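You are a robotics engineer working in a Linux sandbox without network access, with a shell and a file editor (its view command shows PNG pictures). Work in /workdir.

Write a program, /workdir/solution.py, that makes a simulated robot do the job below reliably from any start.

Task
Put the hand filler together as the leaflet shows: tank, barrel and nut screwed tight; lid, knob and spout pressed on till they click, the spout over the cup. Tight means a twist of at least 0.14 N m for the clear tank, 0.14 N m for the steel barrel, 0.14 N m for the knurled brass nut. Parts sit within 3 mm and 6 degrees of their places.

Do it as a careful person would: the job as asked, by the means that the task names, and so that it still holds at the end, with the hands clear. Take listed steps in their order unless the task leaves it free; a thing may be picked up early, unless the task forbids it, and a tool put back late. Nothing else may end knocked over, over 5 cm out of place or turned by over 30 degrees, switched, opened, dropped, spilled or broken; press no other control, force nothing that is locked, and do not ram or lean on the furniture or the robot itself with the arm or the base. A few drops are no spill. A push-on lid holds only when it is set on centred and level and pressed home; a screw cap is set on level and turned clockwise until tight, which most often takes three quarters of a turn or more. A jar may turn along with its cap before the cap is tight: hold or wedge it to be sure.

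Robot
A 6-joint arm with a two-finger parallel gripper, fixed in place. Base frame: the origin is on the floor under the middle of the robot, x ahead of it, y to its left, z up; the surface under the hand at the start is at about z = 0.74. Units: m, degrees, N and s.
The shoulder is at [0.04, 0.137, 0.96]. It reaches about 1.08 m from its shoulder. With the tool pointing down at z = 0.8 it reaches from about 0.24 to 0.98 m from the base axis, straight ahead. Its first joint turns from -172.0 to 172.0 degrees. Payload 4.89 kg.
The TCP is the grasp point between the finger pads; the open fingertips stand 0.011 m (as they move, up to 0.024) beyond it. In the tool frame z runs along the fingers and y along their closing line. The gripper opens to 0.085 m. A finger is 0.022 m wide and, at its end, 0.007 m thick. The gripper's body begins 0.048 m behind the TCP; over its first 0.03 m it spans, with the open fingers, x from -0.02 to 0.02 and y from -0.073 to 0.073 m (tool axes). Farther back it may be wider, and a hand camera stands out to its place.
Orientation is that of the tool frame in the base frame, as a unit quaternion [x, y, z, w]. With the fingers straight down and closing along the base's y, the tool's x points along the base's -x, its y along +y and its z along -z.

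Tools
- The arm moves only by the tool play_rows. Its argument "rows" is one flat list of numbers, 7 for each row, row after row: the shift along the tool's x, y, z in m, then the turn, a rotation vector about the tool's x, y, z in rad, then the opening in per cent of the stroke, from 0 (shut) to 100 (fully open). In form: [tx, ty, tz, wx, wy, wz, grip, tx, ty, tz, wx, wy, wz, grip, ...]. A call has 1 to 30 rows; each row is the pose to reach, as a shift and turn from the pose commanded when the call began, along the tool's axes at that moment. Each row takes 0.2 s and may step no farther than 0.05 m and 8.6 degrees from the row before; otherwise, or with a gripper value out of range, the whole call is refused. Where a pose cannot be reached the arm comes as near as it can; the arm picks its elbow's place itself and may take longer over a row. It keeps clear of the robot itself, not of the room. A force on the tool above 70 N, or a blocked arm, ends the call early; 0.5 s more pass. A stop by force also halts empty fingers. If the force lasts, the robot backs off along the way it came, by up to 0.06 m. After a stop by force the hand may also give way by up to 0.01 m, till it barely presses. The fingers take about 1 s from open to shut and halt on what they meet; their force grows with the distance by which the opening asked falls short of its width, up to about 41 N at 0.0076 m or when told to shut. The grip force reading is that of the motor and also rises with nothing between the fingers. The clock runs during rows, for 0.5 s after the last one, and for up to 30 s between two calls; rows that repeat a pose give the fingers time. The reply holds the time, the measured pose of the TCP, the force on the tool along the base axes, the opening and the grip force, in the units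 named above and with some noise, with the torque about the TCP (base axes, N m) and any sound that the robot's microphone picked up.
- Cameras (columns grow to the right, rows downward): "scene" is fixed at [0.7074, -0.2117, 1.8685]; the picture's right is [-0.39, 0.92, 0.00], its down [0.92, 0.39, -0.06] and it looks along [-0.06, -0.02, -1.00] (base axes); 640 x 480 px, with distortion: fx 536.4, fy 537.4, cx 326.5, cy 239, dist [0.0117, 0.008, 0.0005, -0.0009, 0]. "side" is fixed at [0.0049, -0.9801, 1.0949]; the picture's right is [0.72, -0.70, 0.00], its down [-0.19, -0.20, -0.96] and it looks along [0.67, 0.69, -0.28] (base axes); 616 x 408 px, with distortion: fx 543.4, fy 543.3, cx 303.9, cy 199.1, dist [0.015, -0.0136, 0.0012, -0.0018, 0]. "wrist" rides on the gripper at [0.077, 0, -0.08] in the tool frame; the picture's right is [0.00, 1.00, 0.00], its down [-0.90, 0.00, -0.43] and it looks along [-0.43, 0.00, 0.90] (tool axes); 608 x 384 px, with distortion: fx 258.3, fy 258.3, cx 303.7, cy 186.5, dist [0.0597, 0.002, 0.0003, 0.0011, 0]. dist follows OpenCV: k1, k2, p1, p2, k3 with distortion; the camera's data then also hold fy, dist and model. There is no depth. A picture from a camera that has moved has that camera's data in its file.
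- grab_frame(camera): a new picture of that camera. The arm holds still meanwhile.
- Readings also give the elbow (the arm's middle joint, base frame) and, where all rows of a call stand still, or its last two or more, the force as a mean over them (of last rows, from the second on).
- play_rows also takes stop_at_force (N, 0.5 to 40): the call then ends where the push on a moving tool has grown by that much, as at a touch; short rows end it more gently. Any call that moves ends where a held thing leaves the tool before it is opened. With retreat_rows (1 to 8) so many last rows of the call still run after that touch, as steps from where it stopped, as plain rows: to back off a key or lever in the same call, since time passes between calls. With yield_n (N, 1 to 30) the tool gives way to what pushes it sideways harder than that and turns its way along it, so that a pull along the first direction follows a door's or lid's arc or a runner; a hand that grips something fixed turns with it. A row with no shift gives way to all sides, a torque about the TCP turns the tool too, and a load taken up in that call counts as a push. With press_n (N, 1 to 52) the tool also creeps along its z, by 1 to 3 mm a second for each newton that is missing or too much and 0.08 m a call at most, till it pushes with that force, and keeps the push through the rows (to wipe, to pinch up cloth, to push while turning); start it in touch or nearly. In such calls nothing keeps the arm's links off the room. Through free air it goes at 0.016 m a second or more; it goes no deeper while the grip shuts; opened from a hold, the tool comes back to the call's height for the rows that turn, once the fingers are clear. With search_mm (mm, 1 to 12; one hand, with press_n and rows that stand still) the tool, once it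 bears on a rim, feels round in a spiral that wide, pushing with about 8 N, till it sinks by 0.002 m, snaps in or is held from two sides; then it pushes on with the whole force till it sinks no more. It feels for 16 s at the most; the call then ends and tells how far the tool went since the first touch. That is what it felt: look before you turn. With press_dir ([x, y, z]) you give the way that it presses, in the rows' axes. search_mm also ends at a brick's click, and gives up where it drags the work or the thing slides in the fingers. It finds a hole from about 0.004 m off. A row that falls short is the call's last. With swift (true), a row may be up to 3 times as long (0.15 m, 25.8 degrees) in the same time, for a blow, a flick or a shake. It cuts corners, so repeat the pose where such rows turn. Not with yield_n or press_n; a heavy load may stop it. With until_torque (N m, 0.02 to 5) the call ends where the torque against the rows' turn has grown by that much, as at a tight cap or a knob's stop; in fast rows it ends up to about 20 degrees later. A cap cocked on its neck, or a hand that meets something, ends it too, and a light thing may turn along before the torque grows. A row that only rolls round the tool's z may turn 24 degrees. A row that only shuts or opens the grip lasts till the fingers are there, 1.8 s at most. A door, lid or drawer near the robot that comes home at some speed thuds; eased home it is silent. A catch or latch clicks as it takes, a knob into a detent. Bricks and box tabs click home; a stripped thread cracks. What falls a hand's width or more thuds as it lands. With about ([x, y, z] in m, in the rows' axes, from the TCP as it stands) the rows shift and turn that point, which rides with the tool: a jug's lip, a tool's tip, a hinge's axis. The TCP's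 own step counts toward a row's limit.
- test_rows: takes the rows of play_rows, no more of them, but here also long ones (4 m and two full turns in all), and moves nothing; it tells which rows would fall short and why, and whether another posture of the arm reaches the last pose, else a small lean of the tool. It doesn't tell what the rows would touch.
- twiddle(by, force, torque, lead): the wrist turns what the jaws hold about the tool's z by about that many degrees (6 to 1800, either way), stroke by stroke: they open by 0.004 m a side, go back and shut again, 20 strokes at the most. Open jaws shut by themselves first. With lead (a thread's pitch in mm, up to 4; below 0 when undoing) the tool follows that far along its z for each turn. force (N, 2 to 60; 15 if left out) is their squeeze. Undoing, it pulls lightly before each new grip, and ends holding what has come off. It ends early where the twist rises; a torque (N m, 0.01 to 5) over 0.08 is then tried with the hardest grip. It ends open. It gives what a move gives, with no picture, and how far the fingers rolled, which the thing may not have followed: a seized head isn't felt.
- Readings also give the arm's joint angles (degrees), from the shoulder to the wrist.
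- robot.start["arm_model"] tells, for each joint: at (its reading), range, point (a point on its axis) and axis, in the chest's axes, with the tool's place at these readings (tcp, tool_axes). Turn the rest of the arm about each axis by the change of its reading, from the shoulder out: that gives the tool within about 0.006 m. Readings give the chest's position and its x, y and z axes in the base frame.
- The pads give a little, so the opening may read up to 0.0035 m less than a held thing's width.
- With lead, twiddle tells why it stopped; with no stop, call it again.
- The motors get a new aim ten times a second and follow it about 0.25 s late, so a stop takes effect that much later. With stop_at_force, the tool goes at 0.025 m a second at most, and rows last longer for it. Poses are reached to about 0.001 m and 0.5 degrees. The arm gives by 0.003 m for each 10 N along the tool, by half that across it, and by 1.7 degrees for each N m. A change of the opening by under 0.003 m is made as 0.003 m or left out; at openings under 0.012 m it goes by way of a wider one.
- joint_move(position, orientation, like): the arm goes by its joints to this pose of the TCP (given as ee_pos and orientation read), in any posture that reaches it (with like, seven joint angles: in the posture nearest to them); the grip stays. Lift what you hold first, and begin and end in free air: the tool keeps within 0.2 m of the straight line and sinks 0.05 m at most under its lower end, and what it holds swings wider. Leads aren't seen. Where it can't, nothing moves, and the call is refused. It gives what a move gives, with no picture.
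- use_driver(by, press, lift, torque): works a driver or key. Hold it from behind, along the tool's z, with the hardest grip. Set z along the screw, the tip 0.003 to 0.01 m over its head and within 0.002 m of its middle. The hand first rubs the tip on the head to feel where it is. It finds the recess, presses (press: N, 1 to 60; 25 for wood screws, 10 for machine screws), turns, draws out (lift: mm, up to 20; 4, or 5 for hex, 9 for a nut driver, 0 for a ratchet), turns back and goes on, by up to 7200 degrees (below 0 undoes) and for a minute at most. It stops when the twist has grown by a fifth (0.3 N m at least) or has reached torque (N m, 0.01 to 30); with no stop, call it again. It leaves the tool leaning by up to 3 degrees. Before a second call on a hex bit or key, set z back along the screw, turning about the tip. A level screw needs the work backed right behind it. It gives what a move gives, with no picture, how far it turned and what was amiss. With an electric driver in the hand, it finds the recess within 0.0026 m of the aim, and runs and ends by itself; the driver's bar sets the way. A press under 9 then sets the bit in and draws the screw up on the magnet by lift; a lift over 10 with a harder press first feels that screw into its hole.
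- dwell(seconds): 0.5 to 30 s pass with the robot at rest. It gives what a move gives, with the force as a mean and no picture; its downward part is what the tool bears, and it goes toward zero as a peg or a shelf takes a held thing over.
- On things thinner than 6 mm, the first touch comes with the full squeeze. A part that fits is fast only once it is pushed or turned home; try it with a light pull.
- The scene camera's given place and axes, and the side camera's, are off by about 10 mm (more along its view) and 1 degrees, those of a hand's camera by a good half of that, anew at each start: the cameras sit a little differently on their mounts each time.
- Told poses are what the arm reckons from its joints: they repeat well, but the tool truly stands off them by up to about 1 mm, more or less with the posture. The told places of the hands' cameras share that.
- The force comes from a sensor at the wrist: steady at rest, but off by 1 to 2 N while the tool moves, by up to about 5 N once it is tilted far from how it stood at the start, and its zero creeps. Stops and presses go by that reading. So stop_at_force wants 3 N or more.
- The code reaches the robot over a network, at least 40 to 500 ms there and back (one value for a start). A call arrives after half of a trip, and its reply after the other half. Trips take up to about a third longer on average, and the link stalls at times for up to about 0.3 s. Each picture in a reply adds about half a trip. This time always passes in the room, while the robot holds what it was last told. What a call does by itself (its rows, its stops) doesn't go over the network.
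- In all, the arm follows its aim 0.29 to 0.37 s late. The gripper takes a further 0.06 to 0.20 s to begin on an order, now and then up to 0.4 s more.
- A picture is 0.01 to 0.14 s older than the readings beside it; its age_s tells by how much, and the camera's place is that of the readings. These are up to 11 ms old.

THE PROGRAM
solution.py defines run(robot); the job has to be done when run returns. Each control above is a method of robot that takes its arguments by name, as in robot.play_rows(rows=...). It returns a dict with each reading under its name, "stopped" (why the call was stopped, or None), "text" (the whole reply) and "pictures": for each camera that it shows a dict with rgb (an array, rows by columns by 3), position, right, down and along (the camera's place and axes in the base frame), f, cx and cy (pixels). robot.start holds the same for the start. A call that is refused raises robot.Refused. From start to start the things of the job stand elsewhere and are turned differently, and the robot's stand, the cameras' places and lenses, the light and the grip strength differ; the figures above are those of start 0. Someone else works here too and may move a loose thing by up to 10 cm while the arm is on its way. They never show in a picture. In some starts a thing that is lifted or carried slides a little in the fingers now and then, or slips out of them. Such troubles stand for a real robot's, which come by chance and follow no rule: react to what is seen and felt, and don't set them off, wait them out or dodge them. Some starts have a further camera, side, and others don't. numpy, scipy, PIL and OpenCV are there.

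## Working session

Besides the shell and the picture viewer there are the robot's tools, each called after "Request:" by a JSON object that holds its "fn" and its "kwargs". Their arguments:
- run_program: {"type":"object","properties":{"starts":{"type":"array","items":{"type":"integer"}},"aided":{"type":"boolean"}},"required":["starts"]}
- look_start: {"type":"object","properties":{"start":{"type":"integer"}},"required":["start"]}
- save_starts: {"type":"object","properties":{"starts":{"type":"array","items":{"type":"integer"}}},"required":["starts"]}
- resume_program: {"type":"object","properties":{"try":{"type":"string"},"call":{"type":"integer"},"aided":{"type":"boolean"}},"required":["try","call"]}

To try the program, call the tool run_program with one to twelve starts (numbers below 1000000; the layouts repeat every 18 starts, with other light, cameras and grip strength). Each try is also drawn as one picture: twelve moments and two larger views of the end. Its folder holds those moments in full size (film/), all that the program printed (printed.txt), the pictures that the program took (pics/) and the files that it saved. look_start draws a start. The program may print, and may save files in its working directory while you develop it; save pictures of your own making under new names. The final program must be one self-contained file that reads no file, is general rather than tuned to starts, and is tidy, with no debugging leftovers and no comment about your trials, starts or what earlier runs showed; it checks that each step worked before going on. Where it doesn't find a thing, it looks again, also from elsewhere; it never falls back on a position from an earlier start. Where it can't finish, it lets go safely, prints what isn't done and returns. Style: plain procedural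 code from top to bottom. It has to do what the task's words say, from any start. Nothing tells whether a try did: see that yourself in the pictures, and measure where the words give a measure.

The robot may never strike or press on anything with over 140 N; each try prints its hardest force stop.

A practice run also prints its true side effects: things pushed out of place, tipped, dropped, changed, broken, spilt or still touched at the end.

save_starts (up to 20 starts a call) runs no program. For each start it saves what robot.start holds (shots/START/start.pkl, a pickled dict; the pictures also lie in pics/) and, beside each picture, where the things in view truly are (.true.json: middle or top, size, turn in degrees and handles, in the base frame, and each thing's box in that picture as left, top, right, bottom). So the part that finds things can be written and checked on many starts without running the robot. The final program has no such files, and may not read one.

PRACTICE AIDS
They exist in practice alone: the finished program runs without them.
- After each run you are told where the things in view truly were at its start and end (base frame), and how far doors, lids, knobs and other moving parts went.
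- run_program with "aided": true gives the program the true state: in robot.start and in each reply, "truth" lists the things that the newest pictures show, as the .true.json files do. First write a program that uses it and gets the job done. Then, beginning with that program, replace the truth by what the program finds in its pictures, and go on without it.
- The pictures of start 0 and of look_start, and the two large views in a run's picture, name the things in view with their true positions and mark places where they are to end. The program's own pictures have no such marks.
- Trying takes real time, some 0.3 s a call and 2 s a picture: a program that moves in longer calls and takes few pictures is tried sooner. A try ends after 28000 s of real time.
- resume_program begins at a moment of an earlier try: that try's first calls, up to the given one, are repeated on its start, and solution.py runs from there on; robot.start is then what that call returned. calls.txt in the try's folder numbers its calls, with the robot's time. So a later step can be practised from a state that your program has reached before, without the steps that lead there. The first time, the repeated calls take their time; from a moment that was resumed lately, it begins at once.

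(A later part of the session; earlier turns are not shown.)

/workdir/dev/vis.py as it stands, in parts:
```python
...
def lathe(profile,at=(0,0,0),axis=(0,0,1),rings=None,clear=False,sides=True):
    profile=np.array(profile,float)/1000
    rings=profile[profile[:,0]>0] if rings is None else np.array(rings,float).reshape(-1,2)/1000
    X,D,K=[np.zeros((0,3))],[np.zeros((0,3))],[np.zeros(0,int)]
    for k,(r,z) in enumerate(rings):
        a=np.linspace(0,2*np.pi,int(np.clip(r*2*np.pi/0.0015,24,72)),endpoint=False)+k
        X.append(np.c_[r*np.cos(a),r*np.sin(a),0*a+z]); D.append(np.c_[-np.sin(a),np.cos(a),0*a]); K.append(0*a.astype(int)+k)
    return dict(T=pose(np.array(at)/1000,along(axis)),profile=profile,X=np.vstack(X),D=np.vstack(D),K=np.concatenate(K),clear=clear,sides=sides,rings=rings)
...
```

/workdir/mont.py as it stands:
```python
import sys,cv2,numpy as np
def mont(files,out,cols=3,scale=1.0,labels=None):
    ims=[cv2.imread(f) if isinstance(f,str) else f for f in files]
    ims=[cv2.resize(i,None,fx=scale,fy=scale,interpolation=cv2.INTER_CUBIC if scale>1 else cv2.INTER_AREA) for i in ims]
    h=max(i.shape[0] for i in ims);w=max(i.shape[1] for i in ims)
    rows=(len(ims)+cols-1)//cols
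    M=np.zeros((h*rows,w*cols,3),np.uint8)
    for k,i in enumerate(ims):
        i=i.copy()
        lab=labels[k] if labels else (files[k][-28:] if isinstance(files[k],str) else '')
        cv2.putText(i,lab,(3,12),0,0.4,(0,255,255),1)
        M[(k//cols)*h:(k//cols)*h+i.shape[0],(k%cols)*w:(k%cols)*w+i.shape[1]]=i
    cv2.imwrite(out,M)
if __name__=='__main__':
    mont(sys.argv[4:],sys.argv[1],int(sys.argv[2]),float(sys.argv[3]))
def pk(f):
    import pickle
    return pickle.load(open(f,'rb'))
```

```bash
cd /workdir; cat dev/vis.py; cat dev/dv.py; cat dev/models.py
```

```text
import numpy as np, cv2
from scipy.spatial.transform import Rotation as Rot
TABLE=0.74
def unit(v): return v/np.maximum(np.linalg.norm(v,axis=-1,keepdims=True),1e-12)
def turn(w): return cv2.Rodrigues(np.asarray(w,float))[0]
def rz(a): return turn([0,0,np.radians(a)])
def pose(p=(0,0,0),R=np.eye(3)):
    T=np.eye(4); T[:3,:3]=R; T[:3,3]=p; return T
def put(T,X): return X@T[:3,:3].T+T[:3,3]
def inv(T): return pose(-T[:3,:3].T@T[:3,3],T[:3,:3].T)
def nudge(d): return pose(d[:3],turn(d[3:6]))
def along(axis):
    a=unit(np.asarray(axis,float)); c=np.cross([0,0,1.],a); s=np.linalg.norm(c)
    return turn(c/s*np.arctan2(s,a[2])) if s>1e-9 else np.diag([1,np.sign(a[2]),np.sign(a[2])])
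def lathe(profile,at=(0,0,0),axis=(0,0,1),rings=None,clear=False,sides=True):
    profile=np.array(profile,float)/1000
    rings=profile[profile[:,0]>0] if rings is None else np.array(rings,float).reshape(-1,2)/1000
    X,D,K=[np.zeros((0,3))],[np.zeros((0,3))],[np.zeros(0,int)]
    for k,(r,z) in enumerate(rings):
        a=np.linspace(0,2*np.pi,int(np.clip(r*2*np.pi/0.0015,24,72)),endpoint=False)+k
        X.append(np.c_[r*np.cos(a),r*np.sin(a),0*a+z]); D.append(np.c_[-np.sin(a),np.cos(a),0*a]); K.append(0*a.astype(int)+k)
    return dict(T=pose(np.array(at)/1000,along(axis)),profile=profile,X=np.vstack(X),D=np.vstack(D),K=np.concatenate(K),clear=clear,sides=sides,rings=rings)
def block(x0,x1,y0,y1,z0,z1,step=3.0,floor=True):
    lo,hi=np.array([x0,y0,z0])/1000,np.array([x1,y1,z1])/1000; half=(hi-lo)/2
    X,D,K=[],[],[]
    for k in range(3):
        t=np.linspace(-1,1,max(3,int(half[k]*2000/step))+2)[1:-1]
        for j,(a,b) in enumerate(((-1,-1),(-1,1),(1,-1),(1,1))):
            x=np.roll(np.c_[t,0*t+a,0*t+b],k,axis=1)
            if floor or x[0,2]>-1:
                X.append(x*half); D.append(0*x+np.eye(3)[k]); K.append(np.full(len(t),4*k+j))
    return dict(T=pose((lo+hi)/2),half=half,X=np.vstack(X),D=np.vstack(D),K=np.concatenate(K),clear=False)
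def hidden(solid,X,eye,margin=0.0008):
    T=inv(solid['T']); a=put(T,X); d=unit(put(T,eye)-a)
    if 'half' in solid:
        d=np.where(np.abs(d)<1e-9,1e-9,d); h=solid['half']-1e-4
        t0,t1=(-h-a)/d,(h-a)/d
        return np.maximum(np.minimum(t0,t1).max(1),0)<np.maximum(t0,t1).min(1)
    (r0,z0),(r1,z1)=solid['profile'][:-1].T,solid['profile'][1:].T
    dz=np.where(np.abs(z1-z0)<1e-6,1e-6,z1-z0); k=(r1-r0)/dz
    u=r0+k*(a[:,2:]-z0); v=k*d[:,2:]
    A=d[:,:1]**2+d[:,1:2]**2-v*v; B=a[:,:1]*d[:,:1]+a[:,1:2]*d[:,1:2]-u*v; C=a[:,:1]**2+a[:,1:2]**2-u*u
    disc=B*B-A*C; root=np.sqrt(np.maximum(disc,0)); A=np.where(np.abs(A)<1e-12,1e-12,A)
    hit=np.zeros(len(X),bool)
    for t in ((-B-root)/A,(-B+root)/A):
        s=(a[:,2:]+t*d[:,2:]-z0)/dz
        hit|=((disc>0)&(t>margin)&(s>=0)&(s<=1)).any(1)
    return hit
def outline(body,eye,ids=False):
    Xs,Ds,Ks=[],[],[]
    for j,s in enumerate(body):
        X,D,K=[s['X']],[s['D']],[s['K']]
        if s.get('sides'):
            e=put(inv(s['T']),eye); rho=max(np.hypot(e[0],e[1]),1e-9)
            for i,((r0,z0),(r1,z1)) in enumerate(zip(s['profile'][:-1],s['profile'][1:])):
                if z1-z0<0.002: continue
                c=(r0+(r1-r0)/(z1-z0)*(e[2]-z0))/rho
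                if abs(c)<0.97:
                    t=np.linspace(0,1,int((z1-z0)/0.0015)+3)[1:-1,None]
                    for a in np.arctan2(e[1],e[0])+np.arccos(c)*np.array([-1,1]):
                        u=np.array([r0*np.cos(a),r0*np.sin(a),z0]); v=np.array([r1*np.cos(a),r1*np.sin(a),z1])
                        X.append(u+t*(v-u)); D.append(0*t+unit(v-u)); K.append(np.full(len(t),50+i))
        Xs.append(put(s['T'],np.vstack(X))); Ds.append(np.vstack(D)@s['T'][:3,:3].T); Ks.append(np.concatenate(K)+100*j)
    X,D,K=np.vstack(Xs),np.vstack(Ds),np.concatenate(Ks)
    seen=np.ones(len(X),bool)
    for s in body:
        if not s['clear']: seen&=~hidden(s,X,eye)
    return (X[seen],D[seen],K[seen]) if ids else (X[seen],D[seen])
def project(view,Xc):
    return Xc[...,:2]/np.maximum(Xc[...,2:],1e-3)*view['f']+view['c']
def sample(img,uv):
    shape=uv.shape[:-1]; flat=uv.reshape(-1,2).astype(np.float32); n=len(flat)
    flat=np.vstack([flat,np.zeros((1024-n%1024,2),np.float32)]).reshape(-1,1024,2)
    out=cv2.remap(img,flat,None,cv2.INTER_LINEAR,borderValue=0)
    return out.reshape(-1,*img.shape[2:])[:n].reshape(*shape,*img.shape[2:])
def make_view(pic):
    f,c=pic['f'],np.array([pic['cx'],pic['cy']]); size=pic['rgb'].shape[1::-1]
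    K=np.array([[f,0,c[0]],[0,pic.get('fy',f),c[1]],[0,0,1]]); N=np.array([[f,0,c[0]],[0,f,c[1]],[0,0,1]])
    mx,my=cv2.initUndistortRectifyMap(K,np.array(pic.get('dist',np.zeros(5)),float),None,N,size,cv2.CV_32FC1)
    rgb=cv2.remap(pic['rgb'].astype(np.float32),mx,my,cv2.INTER_CUBIC,borderMode=cv2.BORDER_REPLICATE).clip(0,255)
    v=dict(f=f,c=c,rgb=rgb,img=cv2.GaussianBlur(rgb,(0,0),0.6))
    v['told']=pose(pic['position'],Rot.from_matrix(np.c_[pic['right'],pic['down'],pic['along']]).as_matrix())
    v['free']=((mx>3)&(my>3)&(mx<size[0]-4)&(my<size[1]-4)).astype(np.float32); v['free'][[0,-1]]=0; v['free'][:,[0,-1]]=0
    return v
def edges(view,uv,n,reach):
    s=np.arange(-reach-1,reach+1.01,0.5); t=n[:,::-1]*[1,-1]
    P=uv[:,None]+n[:,None]*s[:,None]
    prof=sum(sample(view['img'],P+k*t[:,None]) for k in (-1,0,1))/3
    g=np.linalg.norm(prof[:,2:]-prof[:,:-2],axis=2)/(prof[:,1:-1].mean(2)+40)
    a,b,c=g[:,:-2],g[:,1:-1],g[:,2:]; s=s[2:-2]
    merit=np.where((b>=a)&(b>c),b/(b+0.15)*np.exp(-(s/reach)**2),0)
    i=np.arange(len(uv)); k=merit.argmax(1); a,b,c=a[i,k],b[i,k],c[i,k]
    off=s[k]+0.25*(a-c)/np.minimum(a-2*b+c,-1e-9)*(merit[i,k]>0)
    return off,np.where(merit[i,k]>0,b*b/(b*b+0.08**2),0)
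def match(view,body,C,reach,ids=False):
    X,D,K=outline(body,inv(C)[:3,3],True)
    uv=project(view,put(C,X)); d=project(view,put(C,X+1e-4*D))-uv
    size=np.linalg.norm(d,axis=1)*put(C,X)[:,2]/(1e-4*view['f'])
    keep=(sample(view['free'],uv)>0.99)&(size>0.15)
    X,uv,n=X[keep],uv[keep],unit(d[keep])[:,::-1]*[1,-1]
    off,w=edges(view,uv,n,reach)
    return (X,uv+n*off[:,None],n,w*np.minimum(size[keep],1))+((K[keep],) if ids else ())
def fit(items,x,sigma,reaches=(6,4,3,2,1.5,1.5)):
    """items: (view, body, function of the parameters -> body-to-camera pose)"""
    x=np.array(x,float); x0=x.copy(); sigma=np.array(sigma,float)
    for reach in reaches:
        found=[match(v,b,f(x),reach) for v,b,f in items]
        def residual(y): return np.concatenate([((project(v,put(f(y),X))-e)*n).sum(1) for (v,b,f),(X,e,n,w) in zip(items,found)])
        w0=np.concatenate([m[3] for m in found]); r=residual(x)
        J=np.stack([(residual(x+d)-r)/1e-5 for d in np.eye(len(x))*1e-5],1); step=np.zeros(len(x))
        for k in range(4):
            w=w0/(1+((r+J@step)/(0.2*reach+(3-k)*0.1*reach))**2)**2/4
            H=J.T@(J*w[:,None])+np.diag(sigma**-2.)
            step=-np.linalg.solve(H,J.T@(w*r)+(x-x0)/sigma**2)
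        x=x+step
    r=residual(x)
    return x,float(np.mean(w0/(1+(r/0.6)**2))) if len(r) else 0.,np.linalg.inv(H)

def contrast(view,blur=0.8):
    img=cv2.GaussianBlur(view['rgb'],(0,0),blur); level=img.mean(2,keepdims=True)+40
    gx,gy=[cv2.Sobel(img,cv2.CV_32F,i,1-i,ksize=3,scale=0.125)/level for i in (1,0)]
    xx,xy,yy=(gx*gx).sum(2),(gx*gy).sum(2),(gy*gy).sum(2)
    g=np.array([np.sqrt(np.maximum(c*c*xx+2*c*s*xy+s*s*yy,0)) for a in np.arange(12)*np.pi/12 for c,s in [(np.float32(np.cos(a)),np.float32(np.sin(a)))]])
    g=np.maximum(g-1.5*np.roll(g,6,axis=0)-0.005,0); g=g/(g+0.04)
    return g*view['free']
def scan(views,body,R,places,count=90):
    total=np.zeros(len(places)); weight=np.zeros(len(places)); mid=places.mean(0)
    for v in views:
        C=v['C']; h,w=v['free'].shape
        P=put(C,places); 
        u=project(v,P); 
        if sample(v['free'],u).max()<0.5: continue
        CR=C@pose(mid,R); X,D=outline(body,inv(CR)[:3,3])
        Xc=put(CR,X); d=project(v,put(CR,X+1e-4*D))-project(v,Xc)
        k=np.flatnonzero(np.linalg.norm(d,axis=1)*Xc[:,2]/(1e-4*v['f'])>0.3)
        k=k[np.linspace(0,len(k)-1,min(count,len(k))).astype(int)]
        b=np.round(np.arctan2(d[k,0],-d[k,1])/np.pi*12).astype(int)%12
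        uv=project(v,P[:,None].astype(np.float32)+(Xc[k]-CR[:3,3]).astype(np.float32))+0.5
        x,y=np.clip(uv[...,0],0,w-1).astype(int),np.clip(uv[...,1],0,h-1).astype(int)
        total+=v['edge'][b,y,x].mean(1); weight+=v['free'][y,x].mean(1)
    return total/(weight+0.1)
import sys,glob,pickle; sys.path[:0]=['/workdir','/workdir/dev']
from vis import *
from mont import mont,pk
np.set_printoptions(precision=4,suppress=True,linewidth=200)
CAL=pickle.load(open('/workdir/cal.pkl','rb'))
def load(f):
    d=pk(f); v=make_view(d); v['truth']={t['name']:t for t in d.get('truth') or []}; v['tool']=pose(d['p'],d['R']); v['gap']=d['gap']; v['name']=f
    m=np.array([[0,384],[0,295],[120,285],[175,215],[232,215],[232,290],[205,384],[410,384],[385,290],[385,215],[450,215],[500,285],[608,295],[608,384]])
    cv2.fillPoly(v['free'],[m],0)
    if f.rsplit('/',1)[0] in CAL: v['C']=CAL[f.rsplit('/',1)[0]][0]@inv(v['told'])
    return v
def draw(v,body,C,scale=4,pad=12,box=None,col=(255,0,255)):
    X,D=outline(body,inv(C)[:3,3]); uv=project(v,put(C,X))
    if box is None: box=(*np.maximum(uv.min(0)-pad,0).astype(int),*np.minimum(uv.max(0)+pad,v['rgb'].shape[1::-1]).astype(int))
    x0,y0,x1,y1=box
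    im=v['rgb'][y0:y1,x0:x1,::-1]; im=np.clip(im*(min(2.0,230/np.percentile(im,99))),0,255).astype(np.uint8)
    if scale>20: scale=scale/max(im.shape[:2])
    im=cv2.resize(im,None,fx=scale,fy=scale,interpolation=cv2.INTER_CUBIC)
    for u in (uv-[x0,y0]+0.5)*scale-0.5: cv2.circle(im,tuple((u*16).astype(int).tolist()),12,col,-1,cv2.LINE_AA,4)
    return im
def geom(items,reach=2.0):
    """per feature corrections (mm)"""
    A={}
    for v,body,C in items:
        X,e,n,w,K=match(v,body,C,reach,True)
        r=((project(v,put(C,X))-e)*n).sum(1)
        for k in np.unique(K):
            s=body[k//100]; m=K==k; Xl=put(inv(s['T']),X[m])
            if 'half' in s: ax=(k%100)//4; dirs=[0*Xl+np.eye(3)[(ax+1)%3],0*Xl+np.eye(3)[(ax+2)%3]]
            else: dirs=[unit(Xl*[1,1,0]),0*Xl+[0,0,1]]
            J=np.stack([((project(v,put(C,X[m]+1e-4*d@s['T'][:3,:3].T))-e[m])*n[m]).sum(1)-r[m] for d in dirs],1)*10
            A.setdefault(k,[]).append((J,r[m],w[m],X[m].mean(0)))
    for k in sorted(A):
        J,r,w=[np.concatenate([a[i] for a in A[k]]) for i in range(3)]; d=np.zeros(2)
        for it in range(6):
            ww=w/(1+((r+J@d)/0.6)**2); H=J.T@(J*ww[:,None])+np.eye(2)*1; d=-np.linalg.solve(H,J.T@(ww*r))
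        s=body[k//100]; kk=k%100
        if 'half' in s: lab='edge along %s at %s d(%s,%s)'%('xyz'[kk//4],np.round(A[k][0][3]*1000,1),'xyz'[(kk//4+1)%3],'xyz'[(kk//4+2)%3])
        elif kk>=50: lab='side %s-%s'%(s['profile'][kk-50]*1000,s['profile'][kk-49]*1000)
        else: lab='ring %s'%(s['rings'][kk]*1000)
        print('  ',k,lab,'n',len(r),'w %.2f'%ww.mean(),'d',np.round(d,2),'sd',np.round(0.5*np.sqrt(np.diag(np.linalg.inv(H))),2))
from vis import *
def tube(a,b,r):
    a,b=np.array(a,float),np.array(b,float); L=np.linalg.norm(b-a)
    return lathe([(0,0),(r,0),(r,L),(0,L)],at=a,axis=b-a,rings=[])
VALVE=[lathe([(0,0),(5,0),(5,8),(7.5,8),(7.5,19),(2.7,19),(2.7,15),(0,15)],rings=[(5,0),(7.5,8),(7.5,19),(2.7,19)])]
M={'yellow valve':VALVE,'blue valve':VALVE,
'green strainer':[lathe([(0,0),(22.5,0),(22.5,4),(20,4),(20,2),(5,2),(5,59.5),(0,59.5)],rings=[(22.5,0),(22.5,4),(20,4),(5,2),(5,59.5)])],
'brass spring':[lathe([(0,0),(8.3,0),(8.3,30),(0,30)],rings=[(8.3,0.7),(8.3,29.3),(6.8,29.3)])],
'piston':[lathe([(0,24),(5.7,24),(5.7,80.5),(4.3,82),(0,82)],rings=[(5.7,80.5),(4.3,82)])],
'red stop ring':[lathe([(6.3,0),(12,0),(12,12),(6.3,12),(6.3,0)])],
'orange drip cup':[lathe([(0,0),(16.5,0),(20,36),(18,36),(15,2),(0,2)])],
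'clear tank':[lathe([(0,0),(18,0),(18,13),(26,24),(26,85),(24,85),(24,25),(0,25)],rings=[(18,0),(18,13),(26,24),(26,37),(26,52),(26,67),(26,85),(24,85)])],
'black tank lid':[lathe([(0,0),(29.5,0),(29.5,12),(7,12),(7,26),(0,26)])],
'steel barrel':[lathe([(0,10),(12,10),(12,0),(16.5,0),(16.5,16),(15,16),(15,67),(13,67),(13,77),(10,77),(10,30),(0,30)],rings=[(12,0),(16.5,0),(16.5,16),(15,67),(13,77),(10,77)])],
'knurled brass nut':[lathe([(6.5,0),(19,0),(19,16),(6.5,16),(6.5,0)],rings=[(19,0),(19,16),(6.5,16)])],
'black palm knob':[lathe([(0,0),(17,0),(17,22),(0,22)])],
'white spout':[lathe([(0,20),(10,20),(10,0),(15,0),(15,45),(0,45)],rings=[(10,0),(15,0),(15,45)]),tube((0,-15,35),(0,-60,28),3),tube((0,-62,27),(0,-62,16),3)]}
H={n:max(s['profile'][:,1]) for n,(s,*_) in M.items()}
```

```bash
cd /workdir; cat t1.py; cat t3.py; cat mont.py; cat solution.py | tail -90
```

```text
from dev.dv import *
def port(x,r,h=10,b=5): return lathe([(r,0),(r,h),(b,h),(b,0)],at=(x,28,42),rings=[(r,h),(b,h),(r,0)])
FOOT=[block(-110,110,-70,70,0,12,floor=False),block(-100,100,3,53,12,42,floor=False),port(-72,13,b=5.3),port(0,10,b=5.3),port(72,9,b=5.7),lathe([(17.7,0),(17.7,0.01)],at=(72,-34,12),rings=[(17.7,0)],clear=True)]
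items=[];cal={}
for d in sorted(glob.glob('runs/00[678]_*')):
    V=[load(f) for f in sorted(glob.glob(d+'/*foot.pkl'))+sorted(glob.glob(d+'/0[34]*.pkl'))]
    t=[v['truth']['filler foot'] for v in V if 'filler foot' in v['truth']][0]
    F=pose([*t['centre'][:2],0.74],rz(t['yaw']))
    def cf(v): return lambda x: nudge(x[:6])@inv(v['told'])@F@nudge([x[6],x[7],x[9],0,0,x[8]])
    x,sc,cov=fit([(v,FOOT,cf(v)) for v in V],np.zeros(10),[.006]*3+[.01]*3+[.01,.01,.05,0.002],(12,10,8,6,4,3,2,2))
    print(d,np.round(x*1000,1),round(sc,2))
    items+=[(v,FOOT,cf(v)(x)) for v in V[:4]]; cal[d]=(nudge(x[:6]),F@nudge([x[6],x[7],x[9],0,0,x[8]]))
pickle.dump(cal,open('cal.pkl','wb'))
print(np.sqrt(np.diag(cov))*1000)
geom(items,2)
mont([draw(*i,900) for i in items[5:20:4]],'v/a.png',2)
from dev.dv import *
from models import *
import os,time
names=sys.argv[1:]
P=pickle.load(open('poses.pkl','rb')) if os.path.exists('poses.pkl') else {}
ims=[]
for n in names:
    n=[k for k in M if n in k][0]; body=M[n]; items=[]; mine=[]
    for d in sorted(CAL):
        V=[load(f) for f in sorted(glob.glob(d+'/*'+n.replace(' ','_')+'.pkl'))]
        t=V[0]['truth'].get(n)
        if t is None or (t['tilt']>5 and t['tilt']<80): continue
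        c=np.array(t['centre']); c0=np.array([0,-0.0255 if 'spout' in n else 0,H[n]/2])
        if (d,n) in P: T=P[d,n]
        else:
            for v in V: v['edge']=contrast(v,1.2)
            if t['tilt']<5: Rs=[rz(t['yaw'])]
            elif 'spout' in n: Rs=[rz(a)@turn([0,np.pi/2,0])@rz(b) for a in range(0,360,5) for b in (-12,192)]
            else: Rs=[rz(a)@turn([0,np.pi/2,0]) for a in range(0,360,5)]
            sc=[scan(V,body,R,(c-R@c0)[None])[0] for R in Rs]; R=Rs[np.argmax(sc)]; T=pose(c-R@c0,R)
        rot=0.1 if t['tilt']>5 else 0.02 if n=='piston' else 1e-4
        def cf(v): return lambda x: v['C']@T@pose(c0)@nudge(x)@pose(-c0)
        x,sc,cov=fit([(v,body,cf(v)) for v in V],np.zeros(6),[.001]*3+[rot,rot,0.1 if 'spout' in n else 1e-5],(4,3,2,2,1.5))
        T=T@pose(c0)@nudge(x)@pose(-c0); P[d,n]=T; x=x*0
        mine.append(np.r_[(put(T,c0)-c)*1000,sc])
        items+=[(v,body,v['C']@T) for v in V]
    mine=np.array(mine); print(n,'mean',mine.mean(0).round(2),'sd',mine.std(0).round(2),'min',mine[:,3].min().round(2))
    geom(items,2.5)
    ims+=[draw(*items[k],380) for k in (2,5,8,17,22)]
pickle.dump(P,open('poses.pkl','wb'))
mont(ims,'v/a.png',5)
import sys,cv2,numpy as np
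def mont(files,out,cols=3,scale=1.0,labels=None):
    ims=[cv2.imread(f) if isinstance(f,str) else f for f in files]
    ims=[cv2.resize(i,None,fx=scale,fy=scale,interpolation=cv2.INTER_CUBIC if scale>1 else cv2.INTER_AREA) for i in ims]
    h=max(i.shape[0] for i in ims);w=max(i.shape[1] for i in ims)
    rows=(len(ims)+cols-1)//cols
    M=np.zeros((h*rows,w*cols,3),np.uint8)
    for k,i in enumerate(ims):
        i=i.copy()
        lab=labels[k] if labels else (files[k][-28:] if isinstance(files[k],str) else '')
        cv2.putText(i,lab,(3,12),0,0.4,(0,255,255),1)
        M[(k//cols)*h:(k//cols)*h+i.shape[0],(k%cols)*w:(k%cols)*w+i.shape[1]]=i
    cv2.imwrite(out,M)
if __name__=='__main__':
    mont(sys.argv[4:],sys.argv[1],int(sys.argv[2]),float(sys.argv[3]))
def pk(f):
    import pickle
    return pickle.load(open(f,'rb'))
def inverse(p,R):
    p=np.atleast_2d(p); R=R.reshape(-1,3,3)
    W=p-HAND*R[:,:,2]-BASE; rho=np.maximum(np.hypot(W[:,0],W[:,1]),SIDE+1e-6)
    q1=np.arctan2(W[:,1],W[:,0])-np.arcsin(SIDE/rho)
    M=Rot.from_euler('z',-q1[:,None]).as_matrix()@R@FLIP
    phi=np.arctan2(M[:,0,2],M[:,2,2])
    x=np.sqrt(rho**2-SIDE**2)-WRIST*np.cos(phi); z=W[:,2]+WRIST*np.sin(phi)
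    q3=np.arccos(np.clip((x*x+z*z-UPPER**2-FORE**2)/(2*UPPER*FORE),-1,1))
    q2=np.arctan2(x,z)-np.arctan2(FORE*np.sin(q3),UPPER+FORE*np.cos(q3))
    q=np.c_[q1,q2,q3,q2+q3-phi,np.pi/2+np.arcsin(np.clip(M[:,1,2],-1,1)),-np.arctan2(M[:,1,0],M[:,1,1])]
    return q,np.all((q>LOW)&(q<HIGH),axis=1)
import cv2, pickle, time
np.set_printoptions(precision=4,suppress=True,linewidth=200)
S={}
def note(r):
    if 'ee_pos' in r: S['r']=r; S['p']=np.array(r['ee_pos']); S['R']=Rot.from_quat(r['orientation']).as_matrix()
    if 'truth' in r:
        for t in r['truth']: S['T'][t['name']]=t
    return r
def begin(robot):
    S['robot']=robot; S['T']={}; note(robot.start); S['cp']=S['p'].copy(); S['cR']=S['R'].copy(); S['g']=100*min(1,robot.start['finger_gap']/0.085)
    S['n']=0
def rz(a): return Rot.from_euler('z',a,degrees=True).as_matrix()
def down(yaw=0,pitch=0,roll=0):
    return rz(yaw)@Rot.from_euler('YX',[-pitch,roll],degrees=True).as_matrix()@FLIP
def ang(A,B): return np.degrees(Rot.from_matrix(A.T@B).magnitude())
def drive(P,g=None,**kw):
    g=S['g'] if g is None else g
    for i in range(0,len(P),30):
        rows=[]
        for q,Q in P[i:i+30]:
            rows+=list(S['cR'].T@(q-S['cp']))+list(Rot.from_matrix(S['cR'].T@Q).as_rotvec())+[g]
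        r=note(S['robot'].play_rows(rows=[float(x) for x in rows],**kw))
        S['cp'],S['cR']=q,Q; S['g']=g
        if r['stopped'] or np.linalg.norm(S['p']-q)>0.015 or ang(S['R'],Q)>3:
            print('STOPPED',r['stopped'],S['p'],q,ang(S['R'],Q)); S['cp'],S['cR']=S['p'].copy(),S['R'].copy(); break
    return r
def seg(p0,R0,p,R,step=0.045,turn=8.0):
    w=Rot.from_matrix(R0.T@R).as_rotvec()
    n=int(max(1,np.ceil(np.linalg.norm(p-p0)/step),np.ceil(np.degrees(np.linalg.norm(w))/turn)))
    return [(p0+(p-p0)*k/n,R0@Rot.from_rotvec(w*k/n).as_matrix()) for k in range(1,n+1)]
def move(p=None,R=None,g=None,step=0.045,turn=8.0,hold=1,**kw):
    p=S['cp'] if p is None else np.array(p,float); R=S['cR'] if R is None else R
    return drive(seg(S['cp'],S['cR'],p,R,step,turn)+[(p,R)]*hold,g,**kw)
def jseg(p0,R0,p,R):
    q0=inverse(p0,R0)[0][0]; q1,ok=inverse(p,R)
    assert ok[0],('unreachable',p,np.degrees(q1))
    n=1
    while True:
        P,Q=forward(q0+(q1[0]-q0)*np.linspace(0,1,n+1)[:,None])
        if np.linalg.norm(np.diff(P,axis=0),axis=1).max()<0.046 and max(ang(Q[i],Q[i+1]) for i in range(n))<8.2: break
        n+=1
    return list(zip(P[1:],Q[1:]))
def travel(p,R,g=None,z=0.93,hold=2):
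    p=np.array(p,float)
    a=S['cp'].copy(); a[2]=max(a[2],z); b=p.copy(); b[2]=max(b[2],z)
    P=seg(S['cp'],S['cR'],a,S['cR'])+jseg(a,S['cR'],b,R)+seg(b,R,p,R)+[(p,R)]*hold
    return drive(P,g)
def snap(name,cam='wrist'):
    r=note(S['robot'].grab_frame(camera=cam))
    pic=r['pictures'][cam]
    S['n']+=1
    d=dict(pic); d['p']=S['p']; d['R']=S['R']; d['truth']=r.get('truth'); d['gap']=S['r']['finger_gap']; d['q']=S['r']['joint angles']
    pickle.dump(d,open('%02d_%s.pkl'%(S['n'],name),'wb'))
    return pic
CAMP=np.array([0.077,0,-0.08]); CAMA=np.array([-0.43,0,0.903])
def aim(target,dist,R):
    return np.array(target)-R@CAMA*dist-R@CAMP
def azi(q): return np.degrees(np.arctan2(q[1],q[0]-0.06))
def ok(p,R): return inverse(np.array(p),R)[1][0]
def run(robot):
    begin(robot)
    T=S['T']
    f=T['filler foot']; c=np.array(f['centre']); az=azi(c)
    for da in (35,20,5,-10,-25,-40,-55):
        a=az+da; R=down(a-90,-25.5); p=aim([0.06+0.67*np.cos(np.radians(a)),0.67*np.sin(np.radians(a)),0.74],0.38,R)
        travel(p,R,hold=1); snap('survey')
    c=np.array(T['filler foot']['centre'])
    for dy,pit,d in ((-110,0,0.24),(-35,10,0.19),(35,-20,0.26),(110,0,0.19)):
        R=down(az+dy,pit); p=aim(c,d,R); travel(p,R,z=0.88); snap('foot')
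    for n in ['yellow valve','black tank lid','orange drip cup','green strainer','clear tank','steel barrel','piston','brass spring','white spout','red stop ring','blue valve','knurled brass nut','black palm knob']:
        k=0
        for pit,dy in ((0,0),(0,90),(25,-25),(25,25),(40,-15),(40,15)):
            t=T[n]; q=np.array(t['centre']); yaw=azi(q)
            R=down(yaw+dy,pit); p=aim(q,0.17,R)
            while p[2]<max(t['foot_top_z'][1],0.82)+0.025: p=p-R@CAMA*0.005
            if not ok(p,R) or not ok([p[0],p[1],max(p[2],0.9)],R) or k==2: continue
            travel(p,R,z=0.9 if k==0 else 0.86,hold=1); k+=1
            snap(n.replace(' ','_'))
    move(S['cp']+[0,0,0.05])
```

```bash
cd /workdir; time python t3.py "red stop" "clear tank" "lid" 
```

```text
red stop ring mean [-0.05 -0.11 -0.24  0.51] sd [0.42 0.35 0.33 0.04] min 0.42
   0 ring [6.3 0. ] n 296 w 0.63 d [0.22 1.73] sd [0.09 0.22]
   1 ring [12.  0.] n 870 w 0.57 d [-0.28 -0.1 ] sd [0.03 0.08]
   2 ring [12. 12.] n 1900 w 0.67 d [ 0.05 -0.6 ] sd [0.01 0.03]
   3 ring [ 6.3 12. ] n 988 w 0.72 d [-0.29  0.28] sd [0.02 0.04]
   4 ring [6.3 0. ] n 297 w 0.63 d [0.24 1.68] sd [0.09 0.22]
   51 side [12.  0.]-[12. 12.] n 666 w 0.32 d [-0.13  0.  ] sd [0.03 0.5 ]
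clear tank mean [0.   0.   0.2  0.28] sd [0.48 0.38 0.43 0.03] min 0.21
   0 ring [18.  0.] n 1473 w 0.31 d [ 0.6  -0.03] sd [0.04 0.02]
   1 ring [18. 13.] n 963 w 0.28 d [ 0.32 -0.74] sd [0.04 0.02]
   2 ring [26. 24.] n 1219 w 0.18 d [0.06 0.11] sd [0.03 0.04]
   3 ring [26. 37.] n 1157 w 0.10 d [0.06 0.16] sd [0.04 0.04]
   4 ring [26. 52.] n 1158 w 0.11 d [0.25 0.12] sd [0.04 0.04]
   5 ring [26. 67.] n 1163 w 0.09 d [0.34 0.3 ] sd [0.04 0.04]
   6 ring [26. 85.] n 1736 w 0.40 d [-0.03  0.08] sd [0.02 0.02]
   7 ring [24. 85.] n 988 w 0.21 d [-1.09  0.25] sd [0.03 0.03]
   51 side [18.  0.]-[18. 13.] n 562 w 0.22 d [0.13 0.  ] sd [0.03 0.5 ]
   52 side [18. 13.]-[26. 24.] n 544 w 0.47 d [ 0.44 -0.32] sd [0.29 0.4 ]
   53 side [26. 24.]-[26. 85.] n 3024 w 0.57 d [0.04 0.  ] sd [0.01 0.5 ]
black tank lid mean [ 0.26  0.26 -0.17  0.29] sd [0.29 0.37 0.16 0.03] min 0.23
   0 ring [29.5  0. ] n 1011 w 0.50 d [-0.32 -0.45] sd [0.03 0.1 ]
   1 ring [29.5 12. ] n 2728 w 0.37 d [-0.44 -0.19] sd [0.01 0.03]
   2 ring [ 7. 12.] n 524 w 0.50 d [0.7  0.29] sd [0.05 0.13]
   3 ring [ 7. 26.] n 1102 w 0.34 d [ 0.72 -1.09] sd [0.02 0.05]
   51 side [29.5  0. ]-[29.5 12. ] n 666 w 0.20 d [-0.42 -0.  ] sd [0.03 0.5 ]
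   53 side [ 7. 12.]-[ 7. 26.] n 740 w 0.15 d [0.23 0.  ] sd [0.03 0.5 ]
real	0m15.815s
user	0m13.605s
sys	0m2.109s
```

View /workdir/v/a.png

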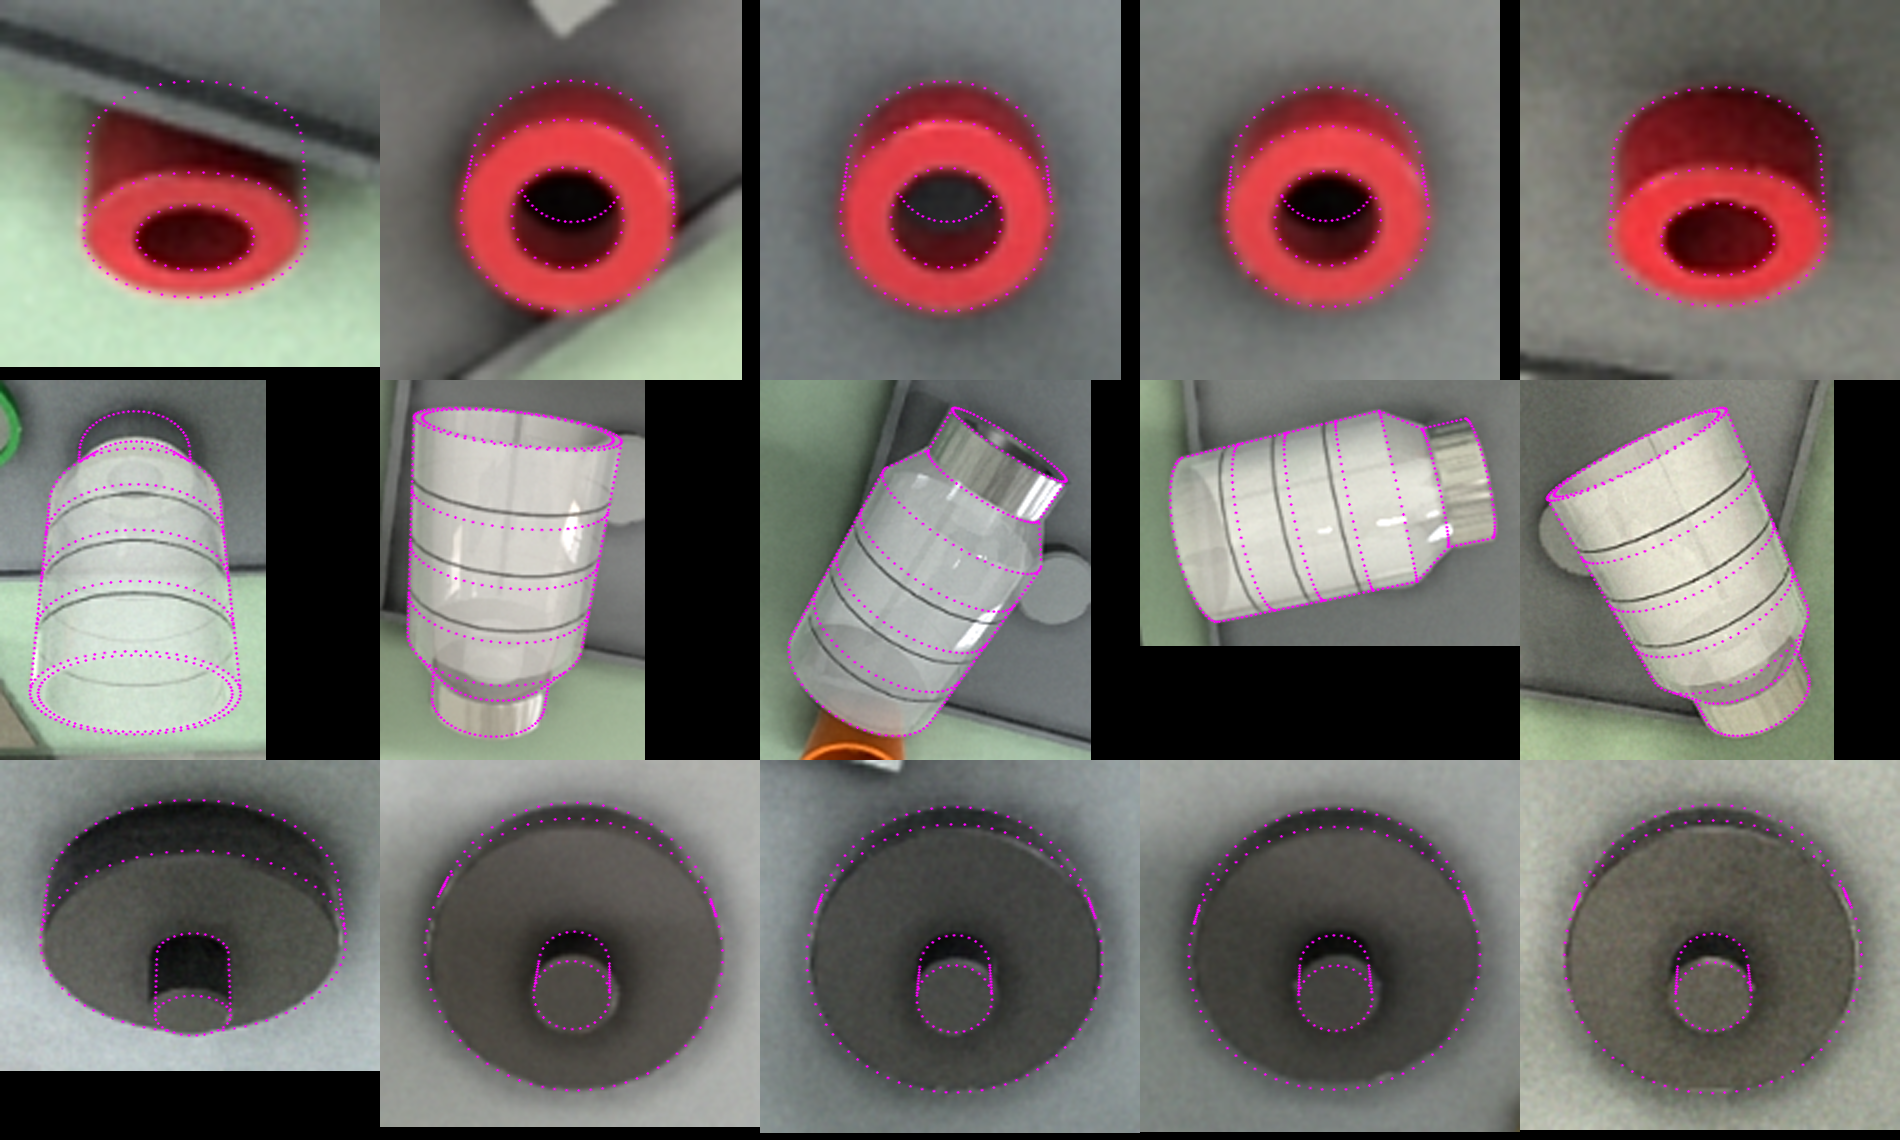

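```bash
cd /workdir; python - <<'E'
s=open('dev/models.py').read()
s=s.replace("VALVE=[lathe([(0,0),(5,0),(5,8),(7.5,8),(7.5,19),(2.7,19),(2.7,15),(0,15)],rings=[(5,0),(7.5,8),(7.5,19),(2.7,19)])]","VALVE=[lathe([(0,0),(4.1,0),(5.1,1.2),(5.1,8.5),(7.5,8.5),(7.5,18.5),(2.7,18.5),(2.7,15),(0,15)],rings=[(4.1,0),(7.5,8.5),(7.5,18.5),(2.7,18.5)])]")
s=s.replace("[(0,0),(18,0),(18,13),(26,24),(26,85),(24,85),(24,25),(0,25)],rings=[(18,0),(18,13),(26,24),(26,37),(26,52),(26,67),(26,85),(24,85)]","[(0,0),(18.5,0),(18.5,12),(26,24),(26,85),(23,85),(23,25),(0,25)],rings=[(18.5,0),(18.5,12),(26,24),(26,40),(26,55),(26,70),(26,85),(23,85)]")
s=s.replace("[(0,0),(29.5,0),(29.5,12),(7,12),(7,26),(0,26)]","[(0,0),(29.2,0),(29.2,13),(8,13),(8,25.5),(0,25.5)]")
s=s.replace("[(6.3,0),(12,0),(12,12),(6.3,12),(6.3,0)]","[(6.2,0),(12,0),(12,12),(6.2,12),(6.2,0)],rings=[(12,0),(12,12),(6.2,12)]")
open('dev/models.py','w').write(s)
E
python t3.py "clear tank" "lid" barrel nut knob
```

```text
clear tank mean [ 0.02 -0.05  0.15  0.42] sd [0.53 0.49 0.56 0.06] min 0.29
   0 ring [18.5  0. ] n 1472 w 0.34 d [0.36 0.04] sd [0.03 0.02]
   1 ring [18.5 12. ] n 983 w 0.34 d [-0.05  0.19] sd [0.04 0.02]
   2 ring [26. 24.] n 1213 w 0.18 d [0.07 0.28] sd [0.03 0.04]
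   3 ring [26. 40.] n 1160 w 0.51 d [ 0.03 -0.02] sd [0.02 0.01]
   4 ring [26. 55.] n 1163 w 0.51 d [ 0.02 -0.03] sd [0.02 0.01]
   5 ring [26. 70.] n 1163 w 0.49 d [-0.04 -0.04] sd [0.02 0.01]
   6 ring [26. 85.] n 1737 w 0.41 d [-0.    0.11] sd [0.02 0.02]
   7 ring [23. 85.] n 995 w 0.24 d [-0.2   0.42] sd [0.03 0.02]
   51 side [18.5  0. ]-[18.5 12. ] n 564 w 0.32 d [ 0.25 -0.  ] sd [0.02 0.5 ]
   52 side [18.5 12. ]-[26. 24.] n 612 w 0.64 d [ 0.06 -0.04] sd [0.27 0.42]
   53 side [26. 24.]-[26. 85.] n 3024 w 0.58 d [0.04 0.  ] sd [0.01 0.5 ]
black tank lid mean [ 0.2   0.13 -0.76  0.38] sd [0.43 0.45 0.21 0.04] min 0.3
   0 ring [29.2  0. ] n 1015 w 0.58 d [-0.1   0.07] sd [0.03 0.1 ]
   1 ring [29.2 13. ] n 2733 w 0.41 d [-0.26 -0.56] sd [0.01 0.03]
   2 ring [ 8. 13.] n 588 w 0.61 d [-0.14  0.24] sd [0.04 0.1 ]
   3 ring [ 8.  25.5] n 1254 w 0.50 d [ 0.02 -0.44] sd [0.01 0.04]
   51 side [29.2  0. ]-[29.2 13. ] n 666 w 0.20 d [-0.28  0.  ] sd [0.03 0.5 ]
   53 side [ 8. 13.]-[ 8.  25.5] n 666 w 0.17 d [-0.26 -0.  ] sd [0.03 0.5 ]
steel barrel mean [ 0.06 -0.19  0.01  0.34] sd [0.43 0.33 0.32 0.05] min 0.23
   0 ring [12.  0.] n 534 w 0.33 d [1.06 0.2 ] sd [0.07 0.02]
   1 ring [16.5  0. ] n 1618 w 0.37 d [-0.08  0.01] sd [0.03 0.02]
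   2 ring [16.5 16. ] n 1452 w 0.20 d [-0.35  0.12] sd [0.03 0.02]
   3 ring [15. 67.] n 1241 w 0.33 d [ 0.13 -0.09] sd [0.03 0.02]
   4 ring [13. 77.] n 1342 w 0.32 d [-0.61  0.14] sd [0.04 0.02]
   5 ring [10. 77.] n 558 w 0.34 d [-0.28  0.12] sd [0.06 0.03]
   53 side [16.5  0. ]-[16.5 16. ] n 836 w 0.57 d [ 0. -0.] sd [0.02 0.5 ]
   55 side [15. 16.]-[15. 67.] n 2634 w 0.46 d [ 0.55 -0.  ] sd [0.01 0.5 ]
   57 side [13. 67.]-[13. 77.] n 446 w 0.33 d [-0.07  0.  ] sd [0.03 0.5 ]
knurled brass nut mean [-0.2  -0.08 -0.31  0.37] sd [0.25 0.31 0.2  0.04] min 0.28
   0 ring [19.  0.] n 1141 w 0.45 d [-0.03  0.42] sd [0.03 0.1 ]
   1 ring [19. 16.] n 2736 w 0.55 d [-0.55  0.18] sd [0.01 0.03]
   2 ring [ 6.5 16. ] n 1026 w 0.59 d [-0.63  0.79] sd [0.02 0.04]
   51 side [19.  0.]-[19. 16.] n 814 w 0.18 d [-0.79  0.  ] sd [0.03 0.5 ]
black palm knob mean [-0.01 -0.16 -0.2   0.31] sd [0.41 0.38 0.23 0.04] min 0.23
   0 ring [17.  0.] n 1151 w 0.52 d [-0.36 -0.39] sd [0.03 0.11]
   1 ring [17. 22.] n 2698 w 0.42 d [-0.39 -0.87] sd [0.01 0.03]
   51 side [17.  0.]-[17. 22.] n 1110 w 0.21 d [-0.58  0.  ] sd [0.02 0.5 ]
```

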